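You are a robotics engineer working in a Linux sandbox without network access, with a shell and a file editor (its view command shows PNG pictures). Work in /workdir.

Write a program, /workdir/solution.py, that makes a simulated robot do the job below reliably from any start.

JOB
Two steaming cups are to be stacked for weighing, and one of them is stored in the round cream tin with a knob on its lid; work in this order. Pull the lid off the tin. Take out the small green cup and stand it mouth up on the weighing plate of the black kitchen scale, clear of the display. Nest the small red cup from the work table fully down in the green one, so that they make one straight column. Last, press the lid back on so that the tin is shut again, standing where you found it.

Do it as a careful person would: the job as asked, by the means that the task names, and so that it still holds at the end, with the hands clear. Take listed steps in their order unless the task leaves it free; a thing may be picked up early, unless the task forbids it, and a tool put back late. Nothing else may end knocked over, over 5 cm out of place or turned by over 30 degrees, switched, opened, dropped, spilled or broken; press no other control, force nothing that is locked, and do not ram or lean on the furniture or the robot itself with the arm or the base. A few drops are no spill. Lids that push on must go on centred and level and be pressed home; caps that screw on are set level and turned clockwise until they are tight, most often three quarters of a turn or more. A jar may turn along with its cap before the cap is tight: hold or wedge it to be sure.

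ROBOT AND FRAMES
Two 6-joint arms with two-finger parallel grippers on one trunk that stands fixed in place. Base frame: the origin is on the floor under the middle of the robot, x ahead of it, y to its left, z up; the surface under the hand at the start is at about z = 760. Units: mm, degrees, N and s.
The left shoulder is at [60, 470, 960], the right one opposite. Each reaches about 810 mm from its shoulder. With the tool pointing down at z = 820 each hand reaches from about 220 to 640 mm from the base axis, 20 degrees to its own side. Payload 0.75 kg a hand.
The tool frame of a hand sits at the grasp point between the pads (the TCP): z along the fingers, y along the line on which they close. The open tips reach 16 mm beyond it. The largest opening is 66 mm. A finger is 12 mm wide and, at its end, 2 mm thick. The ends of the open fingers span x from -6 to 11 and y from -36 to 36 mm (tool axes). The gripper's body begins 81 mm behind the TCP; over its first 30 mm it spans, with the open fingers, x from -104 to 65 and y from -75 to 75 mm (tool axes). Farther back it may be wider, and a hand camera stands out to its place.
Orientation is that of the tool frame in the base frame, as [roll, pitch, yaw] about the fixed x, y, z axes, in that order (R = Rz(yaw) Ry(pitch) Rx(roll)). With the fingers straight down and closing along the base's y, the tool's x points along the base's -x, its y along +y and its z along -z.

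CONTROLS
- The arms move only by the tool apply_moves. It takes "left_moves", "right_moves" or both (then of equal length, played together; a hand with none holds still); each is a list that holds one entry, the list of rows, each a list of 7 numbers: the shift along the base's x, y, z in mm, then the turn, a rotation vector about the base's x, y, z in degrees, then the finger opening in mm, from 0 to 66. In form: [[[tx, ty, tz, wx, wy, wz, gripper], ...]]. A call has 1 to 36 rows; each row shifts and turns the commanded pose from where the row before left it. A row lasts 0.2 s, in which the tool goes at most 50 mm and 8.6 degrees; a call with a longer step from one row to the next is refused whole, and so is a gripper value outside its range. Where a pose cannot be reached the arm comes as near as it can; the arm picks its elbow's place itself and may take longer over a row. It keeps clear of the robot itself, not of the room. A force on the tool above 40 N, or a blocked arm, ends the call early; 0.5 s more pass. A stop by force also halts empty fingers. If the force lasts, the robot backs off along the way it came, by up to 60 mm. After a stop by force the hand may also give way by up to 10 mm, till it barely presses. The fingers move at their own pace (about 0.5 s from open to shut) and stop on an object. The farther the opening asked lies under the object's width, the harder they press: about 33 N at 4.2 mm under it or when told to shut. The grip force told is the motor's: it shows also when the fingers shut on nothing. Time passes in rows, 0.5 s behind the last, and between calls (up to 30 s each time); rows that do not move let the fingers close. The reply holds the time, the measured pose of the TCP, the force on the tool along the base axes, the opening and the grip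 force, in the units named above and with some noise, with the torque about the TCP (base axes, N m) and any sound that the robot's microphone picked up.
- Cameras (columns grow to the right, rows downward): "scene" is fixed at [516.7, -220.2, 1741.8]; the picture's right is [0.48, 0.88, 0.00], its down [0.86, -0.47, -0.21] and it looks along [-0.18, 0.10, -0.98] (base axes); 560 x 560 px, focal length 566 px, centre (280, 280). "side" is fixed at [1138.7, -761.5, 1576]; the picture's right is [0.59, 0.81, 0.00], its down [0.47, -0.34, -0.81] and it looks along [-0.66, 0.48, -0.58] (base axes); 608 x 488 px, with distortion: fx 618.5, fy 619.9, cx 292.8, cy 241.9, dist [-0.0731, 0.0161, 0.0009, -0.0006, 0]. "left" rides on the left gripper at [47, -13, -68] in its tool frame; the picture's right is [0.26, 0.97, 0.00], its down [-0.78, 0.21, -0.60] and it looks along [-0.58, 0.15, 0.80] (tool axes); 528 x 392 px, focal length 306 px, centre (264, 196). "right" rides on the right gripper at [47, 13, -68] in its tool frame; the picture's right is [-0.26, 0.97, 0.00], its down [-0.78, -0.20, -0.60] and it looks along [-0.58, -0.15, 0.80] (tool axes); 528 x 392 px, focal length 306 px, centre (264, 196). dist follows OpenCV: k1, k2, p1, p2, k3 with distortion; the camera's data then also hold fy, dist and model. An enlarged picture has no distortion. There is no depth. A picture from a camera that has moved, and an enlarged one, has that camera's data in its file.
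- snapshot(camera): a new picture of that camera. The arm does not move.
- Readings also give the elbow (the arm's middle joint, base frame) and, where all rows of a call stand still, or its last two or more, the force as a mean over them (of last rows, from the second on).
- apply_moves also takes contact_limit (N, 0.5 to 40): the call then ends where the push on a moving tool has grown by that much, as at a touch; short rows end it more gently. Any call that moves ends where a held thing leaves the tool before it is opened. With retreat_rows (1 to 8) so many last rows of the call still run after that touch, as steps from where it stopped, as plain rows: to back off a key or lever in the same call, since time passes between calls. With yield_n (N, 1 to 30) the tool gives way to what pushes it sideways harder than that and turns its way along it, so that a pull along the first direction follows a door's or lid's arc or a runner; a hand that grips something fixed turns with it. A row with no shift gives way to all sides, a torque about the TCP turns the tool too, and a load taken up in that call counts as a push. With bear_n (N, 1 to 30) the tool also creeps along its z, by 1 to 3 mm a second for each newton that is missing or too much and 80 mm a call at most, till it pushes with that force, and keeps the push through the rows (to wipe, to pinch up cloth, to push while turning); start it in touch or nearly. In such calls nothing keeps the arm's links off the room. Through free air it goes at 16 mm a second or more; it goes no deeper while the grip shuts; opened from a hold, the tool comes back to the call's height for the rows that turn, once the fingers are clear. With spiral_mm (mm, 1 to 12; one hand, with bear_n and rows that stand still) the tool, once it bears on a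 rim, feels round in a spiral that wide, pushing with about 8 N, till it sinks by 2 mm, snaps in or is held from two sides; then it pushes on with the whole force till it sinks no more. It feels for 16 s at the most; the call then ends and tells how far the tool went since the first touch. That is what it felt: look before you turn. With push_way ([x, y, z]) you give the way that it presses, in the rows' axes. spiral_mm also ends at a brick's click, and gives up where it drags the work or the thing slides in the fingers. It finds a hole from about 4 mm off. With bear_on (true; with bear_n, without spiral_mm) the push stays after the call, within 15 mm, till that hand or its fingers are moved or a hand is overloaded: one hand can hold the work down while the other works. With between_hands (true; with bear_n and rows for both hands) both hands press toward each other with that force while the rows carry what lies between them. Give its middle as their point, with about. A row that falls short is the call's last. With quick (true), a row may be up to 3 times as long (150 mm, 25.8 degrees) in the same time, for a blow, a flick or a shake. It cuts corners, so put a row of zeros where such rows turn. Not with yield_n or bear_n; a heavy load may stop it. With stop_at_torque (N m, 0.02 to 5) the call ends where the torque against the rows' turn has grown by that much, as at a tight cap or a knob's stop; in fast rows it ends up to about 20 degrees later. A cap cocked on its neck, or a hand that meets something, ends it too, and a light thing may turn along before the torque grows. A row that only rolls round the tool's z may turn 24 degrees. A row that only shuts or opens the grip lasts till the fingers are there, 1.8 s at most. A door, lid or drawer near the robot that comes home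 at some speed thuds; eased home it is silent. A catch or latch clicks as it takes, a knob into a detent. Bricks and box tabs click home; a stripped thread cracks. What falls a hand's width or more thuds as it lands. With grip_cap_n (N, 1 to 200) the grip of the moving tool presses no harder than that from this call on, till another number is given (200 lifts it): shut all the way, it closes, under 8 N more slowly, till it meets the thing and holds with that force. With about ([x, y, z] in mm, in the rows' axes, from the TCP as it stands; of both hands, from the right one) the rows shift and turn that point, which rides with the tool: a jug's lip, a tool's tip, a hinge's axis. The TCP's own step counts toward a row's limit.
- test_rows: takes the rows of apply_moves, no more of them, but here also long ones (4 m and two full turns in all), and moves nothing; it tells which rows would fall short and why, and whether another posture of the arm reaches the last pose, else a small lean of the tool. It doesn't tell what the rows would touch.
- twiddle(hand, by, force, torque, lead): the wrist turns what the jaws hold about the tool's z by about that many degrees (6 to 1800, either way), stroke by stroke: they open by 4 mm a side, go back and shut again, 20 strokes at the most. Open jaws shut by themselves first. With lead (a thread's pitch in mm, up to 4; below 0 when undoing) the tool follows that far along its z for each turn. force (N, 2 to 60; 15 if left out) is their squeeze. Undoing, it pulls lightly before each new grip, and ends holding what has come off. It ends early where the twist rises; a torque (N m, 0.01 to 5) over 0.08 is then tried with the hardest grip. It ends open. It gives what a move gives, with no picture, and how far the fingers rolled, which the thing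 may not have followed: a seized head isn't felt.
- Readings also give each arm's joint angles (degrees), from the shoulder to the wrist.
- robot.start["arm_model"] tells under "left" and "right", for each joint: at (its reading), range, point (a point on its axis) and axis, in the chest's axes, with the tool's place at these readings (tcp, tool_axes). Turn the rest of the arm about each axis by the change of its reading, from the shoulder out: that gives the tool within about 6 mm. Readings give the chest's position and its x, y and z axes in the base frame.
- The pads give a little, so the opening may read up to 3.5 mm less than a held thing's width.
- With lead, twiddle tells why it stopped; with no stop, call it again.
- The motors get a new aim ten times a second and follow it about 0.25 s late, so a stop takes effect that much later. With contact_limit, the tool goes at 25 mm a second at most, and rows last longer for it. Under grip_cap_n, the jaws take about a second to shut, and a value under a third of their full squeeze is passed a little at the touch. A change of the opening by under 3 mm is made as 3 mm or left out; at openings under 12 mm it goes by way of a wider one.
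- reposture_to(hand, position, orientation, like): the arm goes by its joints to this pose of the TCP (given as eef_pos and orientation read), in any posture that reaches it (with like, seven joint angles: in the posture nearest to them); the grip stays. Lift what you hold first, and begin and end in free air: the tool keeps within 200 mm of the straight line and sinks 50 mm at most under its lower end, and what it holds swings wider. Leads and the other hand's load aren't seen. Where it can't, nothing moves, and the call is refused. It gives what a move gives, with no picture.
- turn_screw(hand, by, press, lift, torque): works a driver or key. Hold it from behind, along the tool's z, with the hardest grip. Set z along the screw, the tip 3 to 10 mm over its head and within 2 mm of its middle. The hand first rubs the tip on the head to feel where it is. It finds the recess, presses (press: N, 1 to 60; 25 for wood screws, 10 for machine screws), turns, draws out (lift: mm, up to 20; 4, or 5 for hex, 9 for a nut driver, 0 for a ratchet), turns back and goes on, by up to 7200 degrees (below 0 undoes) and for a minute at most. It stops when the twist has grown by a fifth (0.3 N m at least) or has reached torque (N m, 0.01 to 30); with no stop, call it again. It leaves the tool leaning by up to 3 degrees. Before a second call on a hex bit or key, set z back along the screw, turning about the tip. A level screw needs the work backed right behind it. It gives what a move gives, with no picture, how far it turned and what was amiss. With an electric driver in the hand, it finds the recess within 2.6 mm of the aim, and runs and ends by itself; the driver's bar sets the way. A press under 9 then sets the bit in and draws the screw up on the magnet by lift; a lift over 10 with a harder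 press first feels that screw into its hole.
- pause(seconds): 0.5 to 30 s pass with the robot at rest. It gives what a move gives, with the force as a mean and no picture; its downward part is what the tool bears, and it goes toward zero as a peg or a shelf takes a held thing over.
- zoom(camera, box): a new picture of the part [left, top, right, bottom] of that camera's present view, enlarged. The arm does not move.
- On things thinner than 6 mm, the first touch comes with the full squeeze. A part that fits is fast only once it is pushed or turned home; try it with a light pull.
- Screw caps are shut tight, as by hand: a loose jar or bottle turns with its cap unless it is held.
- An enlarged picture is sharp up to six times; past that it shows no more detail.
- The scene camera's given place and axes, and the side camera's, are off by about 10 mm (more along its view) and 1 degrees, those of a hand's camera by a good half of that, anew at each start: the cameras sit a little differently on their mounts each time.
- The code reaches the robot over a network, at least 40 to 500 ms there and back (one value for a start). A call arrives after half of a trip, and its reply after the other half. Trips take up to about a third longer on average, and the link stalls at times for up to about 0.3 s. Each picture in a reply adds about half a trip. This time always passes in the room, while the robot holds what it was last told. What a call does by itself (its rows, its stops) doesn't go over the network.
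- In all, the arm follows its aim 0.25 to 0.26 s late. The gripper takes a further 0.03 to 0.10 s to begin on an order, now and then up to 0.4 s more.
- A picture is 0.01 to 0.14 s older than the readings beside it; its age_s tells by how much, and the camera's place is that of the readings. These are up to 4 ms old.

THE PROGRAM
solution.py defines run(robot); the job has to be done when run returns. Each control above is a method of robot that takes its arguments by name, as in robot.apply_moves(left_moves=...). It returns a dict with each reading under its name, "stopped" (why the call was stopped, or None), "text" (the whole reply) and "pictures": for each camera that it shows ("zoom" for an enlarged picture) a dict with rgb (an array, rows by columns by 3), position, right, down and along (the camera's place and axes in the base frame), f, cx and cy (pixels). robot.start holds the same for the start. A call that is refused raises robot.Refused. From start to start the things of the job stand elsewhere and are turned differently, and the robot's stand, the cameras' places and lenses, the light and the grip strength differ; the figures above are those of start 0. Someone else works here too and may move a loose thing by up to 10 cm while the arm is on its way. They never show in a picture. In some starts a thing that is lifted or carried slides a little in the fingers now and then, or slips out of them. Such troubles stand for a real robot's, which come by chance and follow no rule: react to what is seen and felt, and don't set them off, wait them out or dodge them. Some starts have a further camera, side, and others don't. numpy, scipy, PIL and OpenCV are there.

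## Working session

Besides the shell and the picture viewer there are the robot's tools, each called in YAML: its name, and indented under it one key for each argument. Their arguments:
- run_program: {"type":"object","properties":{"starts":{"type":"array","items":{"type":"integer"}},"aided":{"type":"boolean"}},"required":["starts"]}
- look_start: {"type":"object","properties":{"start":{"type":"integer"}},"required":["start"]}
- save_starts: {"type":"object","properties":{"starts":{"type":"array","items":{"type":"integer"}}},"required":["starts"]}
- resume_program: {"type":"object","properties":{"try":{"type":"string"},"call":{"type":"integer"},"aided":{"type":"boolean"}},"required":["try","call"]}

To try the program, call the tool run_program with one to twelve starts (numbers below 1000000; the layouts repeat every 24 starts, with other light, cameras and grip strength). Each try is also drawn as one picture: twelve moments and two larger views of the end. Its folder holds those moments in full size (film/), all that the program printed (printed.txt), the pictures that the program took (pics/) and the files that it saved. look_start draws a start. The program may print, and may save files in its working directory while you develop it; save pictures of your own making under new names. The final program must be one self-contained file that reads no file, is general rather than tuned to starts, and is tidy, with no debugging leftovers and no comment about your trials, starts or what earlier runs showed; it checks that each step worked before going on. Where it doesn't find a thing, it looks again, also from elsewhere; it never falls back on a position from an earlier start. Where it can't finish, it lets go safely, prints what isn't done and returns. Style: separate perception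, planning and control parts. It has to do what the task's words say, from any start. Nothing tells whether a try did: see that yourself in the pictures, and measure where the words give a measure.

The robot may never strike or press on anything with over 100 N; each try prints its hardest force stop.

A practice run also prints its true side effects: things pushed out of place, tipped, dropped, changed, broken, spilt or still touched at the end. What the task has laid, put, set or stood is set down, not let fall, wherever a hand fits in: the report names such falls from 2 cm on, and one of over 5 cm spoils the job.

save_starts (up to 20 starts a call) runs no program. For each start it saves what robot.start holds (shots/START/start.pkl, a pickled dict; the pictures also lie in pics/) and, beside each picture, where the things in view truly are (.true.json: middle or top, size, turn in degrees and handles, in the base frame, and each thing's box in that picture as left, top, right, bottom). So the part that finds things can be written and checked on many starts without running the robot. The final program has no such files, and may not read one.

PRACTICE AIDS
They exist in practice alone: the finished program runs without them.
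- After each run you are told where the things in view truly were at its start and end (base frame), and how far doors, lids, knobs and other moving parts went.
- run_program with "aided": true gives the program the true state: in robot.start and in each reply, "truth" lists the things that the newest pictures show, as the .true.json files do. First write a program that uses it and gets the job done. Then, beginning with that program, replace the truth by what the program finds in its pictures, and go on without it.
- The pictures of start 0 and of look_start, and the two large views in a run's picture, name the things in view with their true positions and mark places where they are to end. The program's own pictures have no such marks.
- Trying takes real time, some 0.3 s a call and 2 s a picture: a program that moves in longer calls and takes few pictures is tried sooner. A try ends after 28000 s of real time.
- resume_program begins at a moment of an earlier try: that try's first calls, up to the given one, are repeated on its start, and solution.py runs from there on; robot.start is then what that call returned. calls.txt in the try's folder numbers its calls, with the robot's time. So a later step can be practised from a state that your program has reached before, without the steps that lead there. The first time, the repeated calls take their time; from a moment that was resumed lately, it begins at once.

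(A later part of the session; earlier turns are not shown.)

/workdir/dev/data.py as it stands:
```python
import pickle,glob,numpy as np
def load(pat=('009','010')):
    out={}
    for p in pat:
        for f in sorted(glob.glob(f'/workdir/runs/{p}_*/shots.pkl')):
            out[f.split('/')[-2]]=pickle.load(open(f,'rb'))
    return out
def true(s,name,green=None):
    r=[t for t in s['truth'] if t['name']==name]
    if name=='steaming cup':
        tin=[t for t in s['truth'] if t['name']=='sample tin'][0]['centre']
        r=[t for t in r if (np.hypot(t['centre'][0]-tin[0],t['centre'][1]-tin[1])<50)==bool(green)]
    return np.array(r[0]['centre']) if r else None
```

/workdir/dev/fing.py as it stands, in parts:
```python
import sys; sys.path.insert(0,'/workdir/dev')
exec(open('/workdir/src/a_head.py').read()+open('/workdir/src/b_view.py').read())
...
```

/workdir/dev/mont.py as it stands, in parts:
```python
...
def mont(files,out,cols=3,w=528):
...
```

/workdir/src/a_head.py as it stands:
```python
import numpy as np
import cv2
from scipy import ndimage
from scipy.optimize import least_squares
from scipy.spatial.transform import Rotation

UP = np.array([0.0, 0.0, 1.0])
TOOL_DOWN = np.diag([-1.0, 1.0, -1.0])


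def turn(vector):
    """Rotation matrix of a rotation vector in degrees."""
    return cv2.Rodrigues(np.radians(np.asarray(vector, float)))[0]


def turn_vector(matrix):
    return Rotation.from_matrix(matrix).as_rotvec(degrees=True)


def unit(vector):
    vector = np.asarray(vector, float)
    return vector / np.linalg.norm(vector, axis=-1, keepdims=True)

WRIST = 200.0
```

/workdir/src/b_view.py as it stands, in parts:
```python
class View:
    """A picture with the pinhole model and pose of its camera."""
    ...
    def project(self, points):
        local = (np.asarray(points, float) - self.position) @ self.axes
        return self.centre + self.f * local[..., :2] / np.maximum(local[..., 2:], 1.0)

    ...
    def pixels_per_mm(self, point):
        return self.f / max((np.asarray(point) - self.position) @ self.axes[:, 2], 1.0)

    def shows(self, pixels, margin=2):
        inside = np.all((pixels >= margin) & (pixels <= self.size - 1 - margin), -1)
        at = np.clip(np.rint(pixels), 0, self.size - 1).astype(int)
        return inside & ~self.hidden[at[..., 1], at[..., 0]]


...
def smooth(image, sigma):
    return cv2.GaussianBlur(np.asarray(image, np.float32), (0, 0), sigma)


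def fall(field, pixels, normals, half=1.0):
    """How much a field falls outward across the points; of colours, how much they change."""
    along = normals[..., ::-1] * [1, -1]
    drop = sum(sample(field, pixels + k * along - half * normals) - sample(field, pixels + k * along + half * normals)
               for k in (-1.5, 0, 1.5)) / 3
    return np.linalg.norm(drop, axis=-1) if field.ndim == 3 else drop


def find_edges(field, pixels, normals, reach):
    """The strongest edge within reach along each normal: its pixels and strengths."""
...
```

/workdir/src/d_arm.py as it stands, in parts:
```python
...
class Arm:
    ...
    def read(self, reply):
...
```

View /workdir/view/m.png

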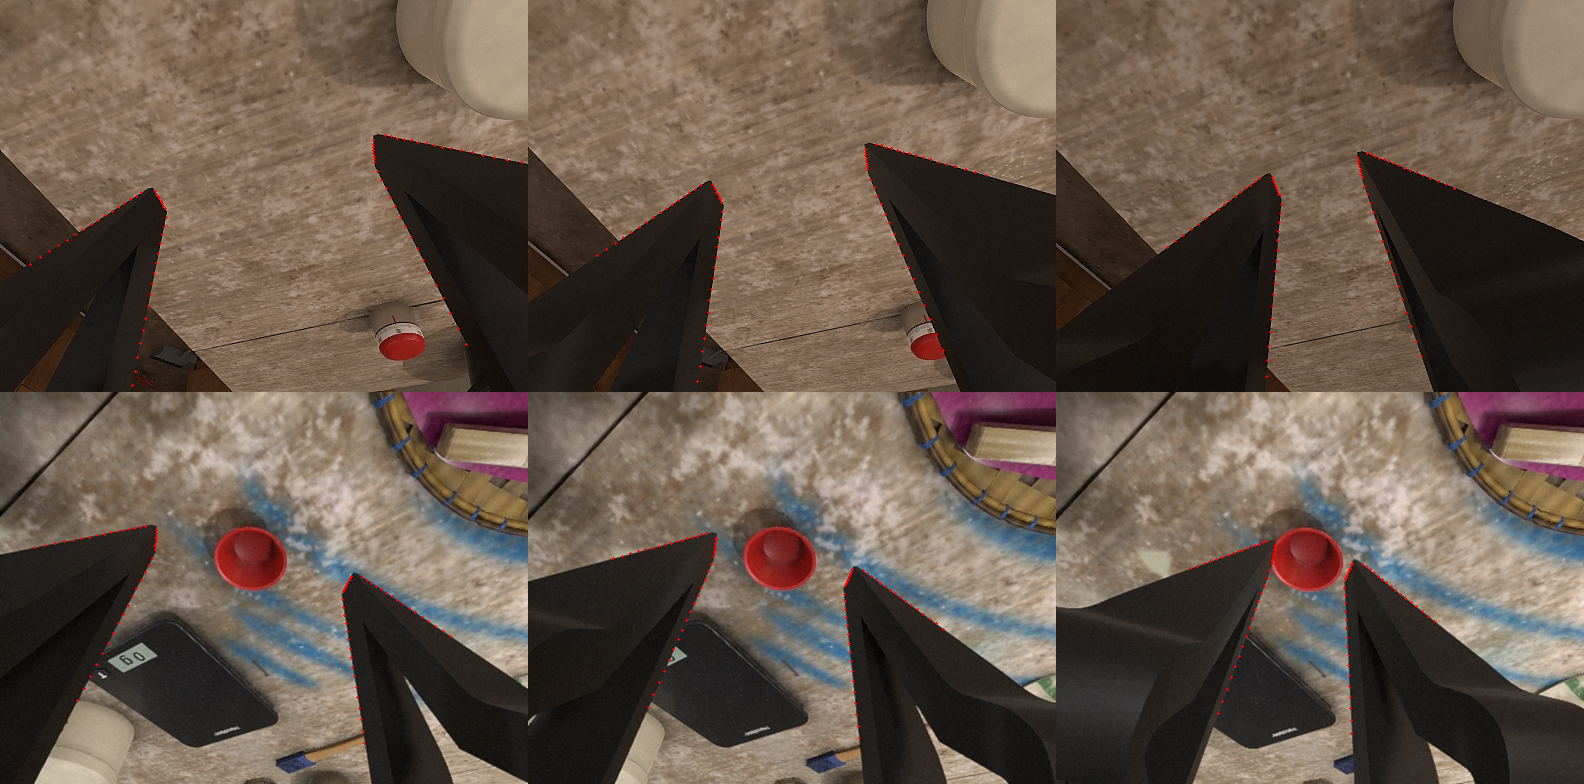

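```bash
cd /workdir; cat > src/c1_mount.py <<'E'

def finger_edges(width):
    """The outline of both fingers as their camera sees it: segments in the tool frame."""
    edges = []
    for side in (-1, 1):
        for start, end in (([13.8, 16.1, -16], [7.8, 2.9, 14]), ([6, 0, 16], [-1, 0, 16]),
                           ([-3.1, 0.2, 14], [-18.7, 4.5, -29])):
            edges.append([(np.array(p) + [0, width / 2, 0]) * [1, side, 1] for p in (start, end)])
    return np.array(edges)


def finger_hulls(width):
    """Convex pieces that cover both fingers, in the tool frame."""
    tip = [[7.4, 0, 16], [7.4, 2, 16], [-2.4, 0, 16], [-2.4, 2, 16]]
    waist = [[16, 21, -27], [21, 4, -27], [-18, 4, -27], [-14, 21, -27]]
    root = [[29, 26, -38], [29, 5, -38], [26, 5, -52], [-26, 6, -52], [-22, 27, -52]]
    return [(np.array(piece) + [0, width / 2, 0]) * [1, side, 1]
            for piece in (tip + waist, waist + root) for side in (-1, 1)]


class Mount:
    """Where a hand's camera sits in the tool frame, measured on the fingers that it shows."""

    def __init__(self, picture, position, rotation):
        given = View(picture)
        self.given = (rotation.T @ (given.position - position), rotation.T @ given.axes)
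        self.position, self.axes = self.given
        self.brightest = 0.0
        self.measured = False

    def add(self, picture, width):
        """Takes a picture of the open fingers; over several, the background turns light."""
        view = View(picture, *self.given)
        grey = smooth(view.rgb.mean(2), 0.8)
        self.brightest = np.maximum(self.brightest, grey / np.percentile(grey, 85))
        dark = -np.minimum(self.brightest, 1.0).astype(np.float32)
        edges = finger_edges(width)
        steps = np.linspace(0, 1, 12)[:, None]
        points = edges[:, :1] * (1 - steps) + edges[:, 1:] * steps
        sides = np.sign(edges[:, :1, 1:2])

        def outline(change):
            view.position, view.axes = self.given[0] + change[:3], turn(change[3:]) @ self.given[1]
            pixels = view.project(points)
            normals = unit(pixels[:, -1:] - pixels[:, :1])[..., ::-1] * [-1, 1] * sides
            return pixels.reshape(-1, 2), np.broadcast_to(normals, pixels.shape).reshape(-1, 2)

        shifts = np.mgrid[-15:15.1:1.5, -15:15.1:1.5, -18:18.1:3].reshape(3, -1).T
        normals = outline(np.zeros(6))[1]
        scores = np.clip(fall(dark, view.project(points.reshape(-1, 3) - shifts[:, None]), normals, 4), -0.3, 0.3)
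        change = np.r_[shifts[scores.mean(1).argmax()], 0, 0, 0]
        for reach in (9, 5, 2.5):
            found, strength = find_edges(dark, *outline(change), reach)
            used = (strength > 0.06) & view.shows(found)

            def misfit(x):
                pixels, normals = outline(x)
                return np.r_[((found - pixels) * normals).sum(1) * used, x / [20, 20, 20, 1, 1, 1]]
            change = least_squares(misfit, change, loss="soft_l1", f_scale=0.4, max_nfev=15).x
        agree = (used & (np.abs(misfit(change)[:-6]) < 1.0)).reshape(6, -1).mean(1)
        if agree.min() >= 0.5 and agree.mean() >= 0.8:
            self.position, self.axes = self.given[0] + change[:3], turn(change[3:]) @ self.given[1]
            self.measured = True

    def view(self, picture, position, rotation, width):
        """The picture as a view in the base frame, with the fingers masked."""
        view = View(picture, position + rotation @ self.position, rotation @ self.axes)
        mask = np.zeros(view.hidden.shape, np.uint8)
        for hull in finger_hulls(width):
            pixels = view.project(position + hull @ rotation.T).clip(-4000, 4000)
            cv2.fillConvexPoly(mask, cv2.convexHull(np.rint(pixels).astype(np.int32)), 1)
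        view.hidden = cv2.dilate(mask, np.ones((9, 9), np.uint8)) > 0
        return view

E
cat > src/c2_fit.py <<'E'

def channels(view, sigma=0.9):
    """Red, green and blue, scaled so that the light parts of the picture are near 1."""
    rgb = smooth(view.rgb, sigma)
    return np.moveaxis(rgb / np.float32(np.percentile(rgb[::4, ::4].mean(2), 85)), 2, 0)


def redness(view):
    r, g, b = channels(view)
    return r - g


def greenness(view):
    r, g, b = channels(view)
    return g - (r + b) / 2


def woodiness(view):
    r, g, b = channels(view)
    return (r - b) / (r + b + 0.05)


def darkness(view):
    return -channels(view).mean(0)


def colour(view):
    r, g, b = channels(view)
    return np.dstack([(r + g + b) / 3, 2 * (r - g), 1.5 * (g - b)])


class Part:
    """A convex solid of revolution about z: its profile (radius, height), the picture
    field that falls at its outline, and the least fall that counts as an edge."""

    def __init__(self, profile, field, contrast, count=90):
        angles = np.radians(np.arange(0, 360, 3))
        self.points = np.concatenate([np.c_[r * np.cos(angles), r * np.sin(angles), np.full(len(angles), z)]
                                      for r, z in profile])
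        angles = np.linspace(0, 2 * np.pi, count, endpoint=False)
        self.normals = np.c_[np.cos(angles), np.sin(angles)]
        self.field, self.contrast = field, contrast

    def outline(self, view, centre, rotation):
        """The points of the solid, in its own frame, that lie on its outline in the view."""
        return self.points[(view.project(centre + self.points @ rotation.T) @ self.normals.T).argmax(0)]


CUP_PROFILE = [(29.7, 0), (30.5, -0.8), (30.2, -1.8), (19.0, -28.0), (18.0, -29.0)]
LID_PROFILE = [(65.8, -39), (65.8, -26), (65, -23), (63, -20.5), (60, -19)]
KNOB_PROFILE = [(8, -3.5), (10, -1.8), (10.6, 0), (10, 2), (8, 3.7), (4, 4.8)]
SHAPES = {
    "red": [Part(CUP_PROFILE, redness, 0.04)],
    "green": [Part(CUP_PROFILE, greenness, 0.025)],
    "lid": [Part(KNOB_PROFILE, woodiness, 0.03, 48), Part(LID_PROFILE, colour, 0.03, 120)],
    "tin": [Part([(61.7, 0)], darkness, 0.04, 120)],
}


class Fit:
    """The pose of a round thing, and how much of its outline bears it out."""

    def __init__(self, centre, axis, seen, agree):
        self.centre, self.axis, self.seen, self.agree = centre, axis, seen, agree
        self.tilt = np.degrees(np.arccos(np.clip(axis[2], -1, 1)))


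def search_shape(view, parts, fields, guess, spread, height_spread):
    """The centre near the guess where the outline has the most contrast."""
    step = max(2.5 / view.pixels_per_mm(guess), spread / 16)
    across = np.arange(-spread, spread + step / 2, step)
    heights = np.linspace(-height_spread, height_spread, 2 * int(height_spread // 5) + 1)
    centres = guess + np.stack(np.meshgrid(across, across, heights), -1).reshape(-1, 3)
    half = max(1.5, 0.7 * step * view.pixels_per_mm(guess))
    score = 0.0
    for part, field in zip(parts, fields):
        pixels = view.project(centres[:, None] + part.outline(view, guess, np.eye(3))[::2])
        drop = np.clip(fall(field, pixels, part.normals[::2], half) / part.contrast, -2, 5)
        score = score + (drop * view.shows(pixels)).mean(1)
    return centres[score.argmax()]


def fit_shape(view, name, guess, spread=12.0, height_spread=6.0, tilt_spread=4.0, axis=UP):
    """Fits a round thing to its outline. The spreads tell how well the guess is known."""
    parts = SHAPES[name]
    fields = [np.ascontiguousarray(part.field(view)) for part in parts]
    guess = np.asarray(guess, float)
    upright = tilt_to(axis)
    state = np.r_[search_shape(view, parts, fields, guess, spread, height_spread) if spread else guess, 0, 0]
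    scale = view.pixels_per_mm(guess)
    for reach in (max(4, 3 * scale), max(3, 1.6 * scale), 2.5, 2):
        rotation = turn(np.r_[state[3:], 0]) @ upright
        points = [part.outline(view, state[:3], rotation) for part in parts]
        edges, visible, strong = [], [], []
        for part, field, own in zip(parts, fields, points):
            pixels = view.project(state[:3] + own @ rotation.T)
            found, strength = find_edges(field, pixels, part.normals, reach)
            edges.append(found)
            visible.append(view.shows(pixels) & view.shows(found))
            strong.append(strength > part.contrast)
        used = np.concatenate(visible) & np.concatenate(strong)
        points, edges = np.vstack(points), np.vstack(edges)
        normals = np.vstack([part.normals for part in parts])

        def misfit(x):
            pixels = view.project(x[:3] + points @ (turn(np.r_[x[3:], 0]) @ upright).T)
            return ((edges - pixels) * normals).sum(1)

        def cost(x):
            robust = misfit(x)[used] / (0.12 * reach)
            robust = np.sign(robust) * np.sqrt(np.log1p(robust ** 2))
            return np.r_[0.4 * robust, (x[2] - guess[2]) / max(height_spread, 0.1), x[3:] / tilt_spread]
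        state = least_squares(cost, state, max_nfev=20).x
    good = np.split(used & (np.abs(misfit(state)) < 1.2), np.cumsum([len(v) for v in visible])[:-1])
    return Fit(state[:3], turn(np.r_[state[3:], 0]) @ axis, min(v.mean() for v in visible),
               min(g.sum() / max(v.sum(), 1) for g, v in zip(good, visible)))

E
cat >> src/a_head.py <<'E'


def tilt_to(axis, start=UP):
    """The least rotation that takes the unit vector start to axis."""
    cross = np.cross(start, axis)
    sine = np.linalg.norm(cross)
    return turn(cross * np.degrees(np.arctan2(sine, np.dot(start, axis))) / max(sine, 1e-12))
E
cat > dev/common.py <<'E'
import sys,time; sys.path.insert(0,'/workdir/dev')
import glob as _g
exec(''.join(open(f).read() for f in sorted(_g.glob('/workdir/src/[a-c]*.py'))))
from data import *; from mont import mont
np.set_printoptions(precision=1,suppress=True,linewidth=200)
def draw(v,name,f,txt=''):
    im=v.rgb[:,:,::-1].copy(); im[v.hidden]//=2; im[v.hidden]+=np.uint8([60,0,0]); R=tilt_to(f.axis)
    for p in SHAPES[name]:
        for q in v.project(f.centre+p.outline(v,f.centre,R)@R.T): cv2.circle(im,tuple(np.rint(q.clip(-999,2999)).astype(int)),1,(0,255,255),-1)
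    cv2.putText(im,f'{txt} {f.seen:.2f} {f.agree:.2f}',(4,380),0,0.6,(0,255,255),2)
    return im
def mounts(k,S):
    M={}
    for side in ('right','left'):
        ss=[s for s in S if s['side']==side and s['cam']==side and s['width']>65][:3]
        M[side]=Mount(ss[0]['pic'],ss[0]['pos'],ss[0]['rot'])
        for s in ss[:2]: M[side].add(s['pic'],s['width'])
        if not M[side].measured: print(k,side,'NOT MEASURED')
    return M
E
cat > dev/t1.py <<'E'
from common import *
D=load(('010',)); ims=[]
for k,S in list(D.items()):
    t=time.time(); M=mounts(k,S); print(k,[M[s].position-M[s].given[0] for s in M],'%.1fs'%(time.time()-t))
    for s in S:
        tag=s['tag']; jobs=[]
        if tag.startswith('lid'):
            c=true(s,'lid'); jobs=[('lid',c+[0,0,17])] if c is not None else []
        if tag.startswith('tin'): jobs=[('tin',true(s,'sample tin')+[0,0,40]),('green',true(s,'steaming cup',1)+[0,0,14])]
        if tag.startswith('red') and 'in' not in tag and 'up' not in tag: jobs=[('red',true(s,'steaming cup')+[0,0,14])]
        for name,c in jobs:
            v=M[s['side']].view(s['pic'],s['pos'],s['rot'],s['width'])
            t=time.time(); f=fit_shape(v,name,c,spread=30,height_spread=10)
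            print('  %-11s %-5s'%(tag,name),'err',f.centre-c,'axis',np.degrees(f.axis[:2]),'%.2f %.2f'%(f.seen,f.agree),'%.2fs'%(time.time()-t))
            if k in('010_start0','010_start19') and tag in('lid120','lid6','lidcarry','tin920','redlean50'): ims.append(draw(v,name,f,tag))
mont(ims,'/workdir/view/m.png',4,420)
E
python3 dev/t1.py
```

```text
010_start0 [array([3.2, 1.7, 7.6]), array([ 8. ,  0.8, -2.4])] 0.2s
  lid120      lid   err [ 1.3 -1.3 -0.7] axis [-0.6  0.8] 0.64 0.84 0.13s
  lid45       lid   err [ 0.7 -0.2 -0.5] axis [-0.8  0.7] 0.57 0.60 0.09s
  lid6        lid   err [ 1.8  0.1 -0.3] axis [0.5 0.6] 0.50 0.58 0.09s
  lidheld     lid   err [ 1.6 -0.2  0.5] axis [0.4 0.1] 0.46 0.48 0.10s
  lidup       lid   err [ 1.2  0.4 -0.3] axis [0.5 0.1] 0.45 0.52 0.09s
  lidcarry    lid   err [ 0.6 -0.9 -0.4] axis [0.1 0.2] 0.45 0.54 0.09s
  lidparked   lid   err [ 0.4 -0.7 -0.4] axis [0.2 0.4] 0.66 0.69 0.09s
  lidparked   lid   err [-0.  -2.  -0.8] axis [0.  0.7] 0.65 0.79 0.09s
  tin980      tin   err [ 0.4 -1.6 -0.3] axis [-1.8 -0.2] 0.66 0.91 0.06s
  tin980      green err [ 1.8 -2.7 -2.3] axis [-0.3  1.5] 1.00 0.96 0.04s
  tin920      tin   err [ 0.2 -0.7 -0.1] axis [-1.  -0.1] 0.65 0.94 0.06s
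  tin920      green err [ 1.6 -1.6 -1.7] axis [0.2 1.3] 1.00 0.96 0.05s
  tin870      tin   err [-0.  -0.1  0.3] axis [-0.6  0.1] 0.54 0.83 0.07s
  tin870      green err [ 1.4 -0.8 -1.1] axis [0.1 1.6] 1.00 0.91 0.04s
  red920      red   err [ 6.9  6.4 -2.6] axis [-1.5 -1.8] 1.00 0.97 0.05s
  red850      red   err [ 4.1  2.8 -2.9] axis [-2.6 -2.2] 1.00 0.96 0.05s
  redlean100  red   err [ 0.7  0.2 -4.5] axis [-0.9 -0.8] 0.28 1.00 0.05s
  redlean50   red   err [-1.4 -1.8 -3.3] axis [-1.  -2.2] 0.31 0.79 0.04s
  redlean25   red   err [-1.5 -2.8 -3.3] axis [-1.  -2.5] 0.31 0.75 0.05s
010_start13 [array([ 2. , -0.4, -5.2]), array([ 0.6, -2.5, -6.2])] 0.2s
  lid120      lid   err [ 1.9 -9.4 -0.7] axis [0.5 2.6] 0.62 0.88 0.08s
  lid45       lid   err [ 2.  -4.9 -0.3] axis [0.6 2.6] 0.52 0.73 0.10s
  lid6        lid   err [ 2.4 -2.7 -0.3] axis [1.1 2.9] 0.43 0.54 0.10s
  lidheld     lid   err [ 3.1 -1.9  0. ] axis [0.  4.3] 0.34 0.50 0.10s
  lidup       lid   err [ 0.6 -3.9  2.4] axis [1. 3.] 0.32 0.24 0.10s
  lidcarry    lid   err [ 2.5 -0.6 -5.1] axis [-0.7  1.1] 0.36 0.19 0.10s
  lidparked   lid   err [ 0.7 -4.  -3. ] axis [1.1 1.3] 0.57 0.52 0.10s
  lidparked   lid   err [-2.4 -9.  -0.8] axis [1.8 2.5] 0.59 0.89 0.08s
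  tin980      tin   err [  0.3 -10.3  -1.2] axis [-0.8  2.2] 0.60 0.90 0.06s
  tin980      green err [  0.4 -13.   -1.7] axis [-0.8  4. ] 0.78 0.94 0.05s
  tin920      tin   err [ 0.6 -6.5 -0.6] axis [-0.5  2.3] 0.59 0.87 0.07s
  tin920      green err [ 1.1 -8.9 -1.3] axis [0.4 3.5] 1.00 0.91 0.05s
  tin870      tin   err [ 0.8 -3.7 -0.7] axis [-0.1  2.3] 0.51 0.89 0.06s
  tin870      green err [ 1.2 -5.9 -1.2] axis [0.9 3.3] 1.00 0.90 0.05s
  red920      red   err [-3.   4.6 -1.7] axis [ 2.6 -0.5] 1.00 0.89 0.04s
  red850      red   err [-0.1  4.8 -1.3] axis [ 2.4 -0.2] 1.00 0.89 0.04s
  redlean100  red   err [ 1.9  7.  -6.4] axis [ 1.6 -0.6] 1.00 0.92 0.04s
  redlean50   red   err [ 3.5  6.7 -5.1] axis [ 1.8 -0.8] 1.00 0.91 0.04s
  redlean25   red   err [ 4.2  6.2 -4.4] axis [ 2.1 -1. ] 0.97 0.82 0.04s
010_start19 [array([-5.5, -0.9,  8.6]), array([-2.7,  2. ,  0.6])] 0.2s
  lid120      lid   err [ -1.5 -12.1  -0.5] axis [2.4 2.4] 0.53 0.77 0.08s
  lid45       lid   err [ 1.5 -8.8 -0.4] axis [2.2 2.2] 0.46 0.67 0.09s
  lid6        lid   err [ 3.2 -7.4  0.5] axis [2.4 2.3] 0.30 0.41 0.10s
  lidheld     lid   err [ 2.7 -7.4  0.1] axis [2.7 1.5] 0.26 0.29 0.09s
  lidup       lid   err [ 3.1 -8.1  0. ] axis [2.5 1.5] 0.26 0.38 0.10s
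  lidcarry    lid   err [ 0.2 -2.7 -0.8] axis [2.5 0.4] 0.27 0.32 0.09s
  lidparked   lid   err [-2.7 -3.9 -0.2] axis [3.5 1. ] 0.53 0.67 0.09s
  lidparked   lid   err [-7.7 -6.2 -0.6] axis [3.3 1.1] 0.50 0.95 0.08s
  tin980      tin   err [ -3.5 -13.   -0.6] axis [-0.4  1.1] 0.52 0.94 0.05s
  tin980      green err [ -3.6 -15.4  -1.6] axis [-0.4  1.8] 0.59 0.96 0.04s
  tin920      tin   err [ -0.8 -10.4   0.2] axis [1.2 1.4] 0.56 0.85 0.06s
  tin920      green err [ -1.1 -12.6  -1. ] axis [0.8 2.2] 0.71 0.83 0.04s
  tin870      tin   err [ 1.4 -8.3  0.7] axis [1.3 1.8] 0.42 0.86 0.06s
  tin870      green err [  1.4 -10.3  -0.1] axis [2.4 3.2] 0.88 0.85 0.04s
  red920      red   err [ 0.8  1.  -0.3] axis [ 1.1 -0.3] 1.00 0.92 0.04s
  red850      red   err [ 0.8  0.2 -0.4] axis [ 0.2 -0.5] 1.00 0.81 0.04s
  redlean100  red   err [ 1.1 -1.3 -1.5] axis [-0.8 -1.1] 1.00 0.90 0.04s
  redlean50   red   err [ 0.9 -1.4 -1.2] axis [-0.5 -1.2] 1.00 0.89 0.05s
  redlean25   red   err [ 0.7 -1.7 -1.3] axis [-0.2 -1.4] 1.00 0.81 0.05s
010_start22 [array([ 0.4,  2.2, -2.8]), array([ 2.9, -4.3, -5.3])] 0.2s
  lid120      lid   err [-0.8 -5.7 -0.7] axis [1.1 1.5] 0.58 0.77 0.08s
  lid45       lid   err [ 0.6 -3.3 -0.4] axis [0.9 1.3] 0.51 0.65 0.09s
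  lid6        lid   err [ 1.  -2.2 -0.3] axis [1.  1.3] 0.42 0.46 0.10s
  lidheld     lid   err [ 2.  -2.4 -0.2] axis [2.1 1. ] 0.33 0.54 0.11s
  lidup       lid   err [ 2.3 -2.2  0. ] axis [2. 1.] 0.33 0.54 0.10s
  lidcarry    lid   err [ 0.6  0.7 -0.6] axis [ 2.2 -0.7] 0.35 0.48 0.09s
  lidparked   lid   err [-0.8  0.7 -0.8] axis [2.  0.1] 0.62 0.67 0.09s
  lidparked   lid   err [-4.4 -0.5 -1.3] axis [1.9 0.5] 0.61 0.89 0.09s
  tin980      tin   err [-2.4 -6.2 -0.4] axis [-0.8  0.3] 0.59 0.93 0.05s
  tin980      green err [-2.1 -7.3 -2.4] axis [-0.3  1.3] 0.79 0.89 0.04s
  tin920      tin   err [-1.1 -4.2  0.1] axis [0.4 0.5] 0.57 0.94 0.05s
  tin920      green err [-0.9 -5.  -1.5] axis [1.  2.5] 1.00 0.90 0.04s
  tin870      tin   err [-0.4 -2.8  0.1] axis [0.5 0.7] 0.49 0.90 0.06s
  tin870      green err [-0.1 -3.5 -1.1] axis [1.2 2. ] 1.00 0.90 0.04s
  red920      red   err [-1.9  0.5 -2.5] axis [ 1.  -0.2] 1.00 0.90 0.05s
  red850      red   err [-0.4  0.9 -2.3] axis [1.3 0.4] 1.00 0.81 0.04s
  redlean100  red   err [ 2.6  1.5 -2.8] axis [0.6 0.6] 1.00 0.89 0.05s
  redlean50   red   err [ 2.9  1.6 -2.6] axis [0.2 0.3] 1.00 0.91 0.05s
  redlean25   red   err [ 3.3  1.7 -2.4] axis [ 0.8 -0.2] 1.00 0.84 0.06s
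010_start3 [array([-3.4, -3.2,  5.5]), array([-3.1, -2.2,  9.7])] 0.2s
  lid120      lid   err [11.6  4.6 -4. ] axis [-4.6  1.4] 0.64 0.67 0.11s
  lid45       lid   err [ 5.4  7.3 -3.2] axis [-4.3  1.5] 0.53 0.62 0.09s
  lid6        lid   err [ 2.1  8.5 -3.1] axis [-3.8  1.6] 0.44 0.58 0.09s
  lidheld     lid   err [ 0.6  7.5 -1.5] axis [-2.1  0.4] 0.35 0.24 0.09s
  lidup       lid   err [ 0.1  6.  -0.3] axis [-1.3 -0.1] 0.33 0.23 0.09s
  lidcarry    lid   err [3.2 2.8 0.2] axis [-2.4  2. ] 0.35 0.36 0.09s
  lidparked   lid   err [ 7.1  1.4 -4.9] axis [-3.1  0.5] 0.60 0.39 0.09s
  lidparked   lid   err [12.7 -5.2 -1.4] axis [-3.7  3.1] 0.61 0.90 0.07s
  tin980      tin   err [12.9  4.1 -2.6] axis [-5.2  2.5] 0.66 0.99 0.05s
  tin980      green err [16.7  2.8 -3.6] axis [-2.6  1.9] 1.00 0.84 0.04s
  tin920      tin   err [ 7.2  6.  -2.9] axis [-5.6  1.7] 0.62 0.87 0.05s
  tin920      green err [11.3  5.2 -3.7] axis [-3.7  1.7] 1.00 0.89 0.04s
  tin870      tin   err [ 4.   6.5 -1.9] axis [-3.4  1.6] 0.49 0.71 0.05s
  tin870      green err [ 7.   6.7 -3.5] axis [-3.7  1.6] 1.00 0.86 0.04s
  red920      red   err [ 2.  -1.6 -0.4] axis [ 0.3 -0.7] 1.00 0.87 0.04s
  red850      red   err [ 1.5 -2.3 -0.9] axis [-0.4 -0.2] 1.00 0.84 0.04s
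  redlean100  red   err [ 1.5 -3.2  0.6] axis [-0.   0.4] 1.00 0.89 0.04s
  redlean50   red   err [ 1.3 -2.5 -0.6] axis [0.4 0.5] 1.00 0.81 0.04s
  redlean25   red   err [ 1.1 -3.  -0.5] axis [0.8 0.3] 1.00 0.78 0.04s
010_start9 [array([-3.8,  4.7,  4.7]), array([-0.3,  0.4, -0.1])] 0.2s
  lid120      lid   err [2.7 2.1 0.7] axis [-1.1 -0.4] 0.62 0.73 0.08s
  lid45       lid   err [0.8 3.  1.4] axis [-0.6 -0.1] 0.53 0.58 0.08s
  lid6        lid   err [-0.4  2.2  1.2] axis [-0.9 -0.4] 0.42 0.48 0.09s
  lidheld     lid   err [-1.3  1.4  4. ] axis [-1.5 -2.5] 0.30 0.36 0.09s
  lidup       lid   err [1.4 2.6 1.9] axis [ 0.  -0.1] 0.33 0.44 0.08s
  lidcarry    lid   err [1.8 0.4 0.4] axis [-0.2 -0.1] 0.33 0.47 0.08s
  lidparked   lid   err [ 3.2  0.9 -0.1] axis [-0.6  0.2] 0.59 0.73 0.09s
  lidparked   lid   err [ 4.6 -0.4 -0.4] axis [-0.9  0.5] 0.62 0.95 0.08s
  tin980      tin   err [2.5 1.8 0.8] axis [-2.2 -1.2] 0.62 0.91 0.06s
  tin980      green err [ 4.1  2.6 -1. ] axis [-1.2  0. ] 1.00 0.93 0.05s
  tin920      tin   err [0.5 2.7 1.1] axis [-2.1 -1. ] 0.58 0.87 0.06s
  tin920      green err [2.3 3.7 0. ] axis [-0.9 -0.4] 1.00 0.86 0.04s
  tin870      tin   err [-0.6  2.3  1.2] axis [-2. -1.] 0.47 0.91 0.07s
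  tin870      green err [1.5 3.7 0.4] axis [-0.9 -0.2] 1.00 0.88 0.04s
  red920      red   err [-15.3  -3.1   1.5] axis [4.9 3. ] 0.71 0.81 0.06s
  red850      red   err [-7.2  2.3  0.7] axis [4.6 3.1] 1.00 0.80 0.05s
  redlean100  red   err [ 2.8 11.5 -2.6] axis [4.7 3.7] 0.77 0.91 0.05s
  redlean50   red   err [ 7.  13.4 -1.3] axis [4.4 2.9] 1.00 0.73 0.05s
  redlean25   red   err [ 8.3 12.2  1.2] axis [4.4 2.6] 0.92 0.89 0.05s
```

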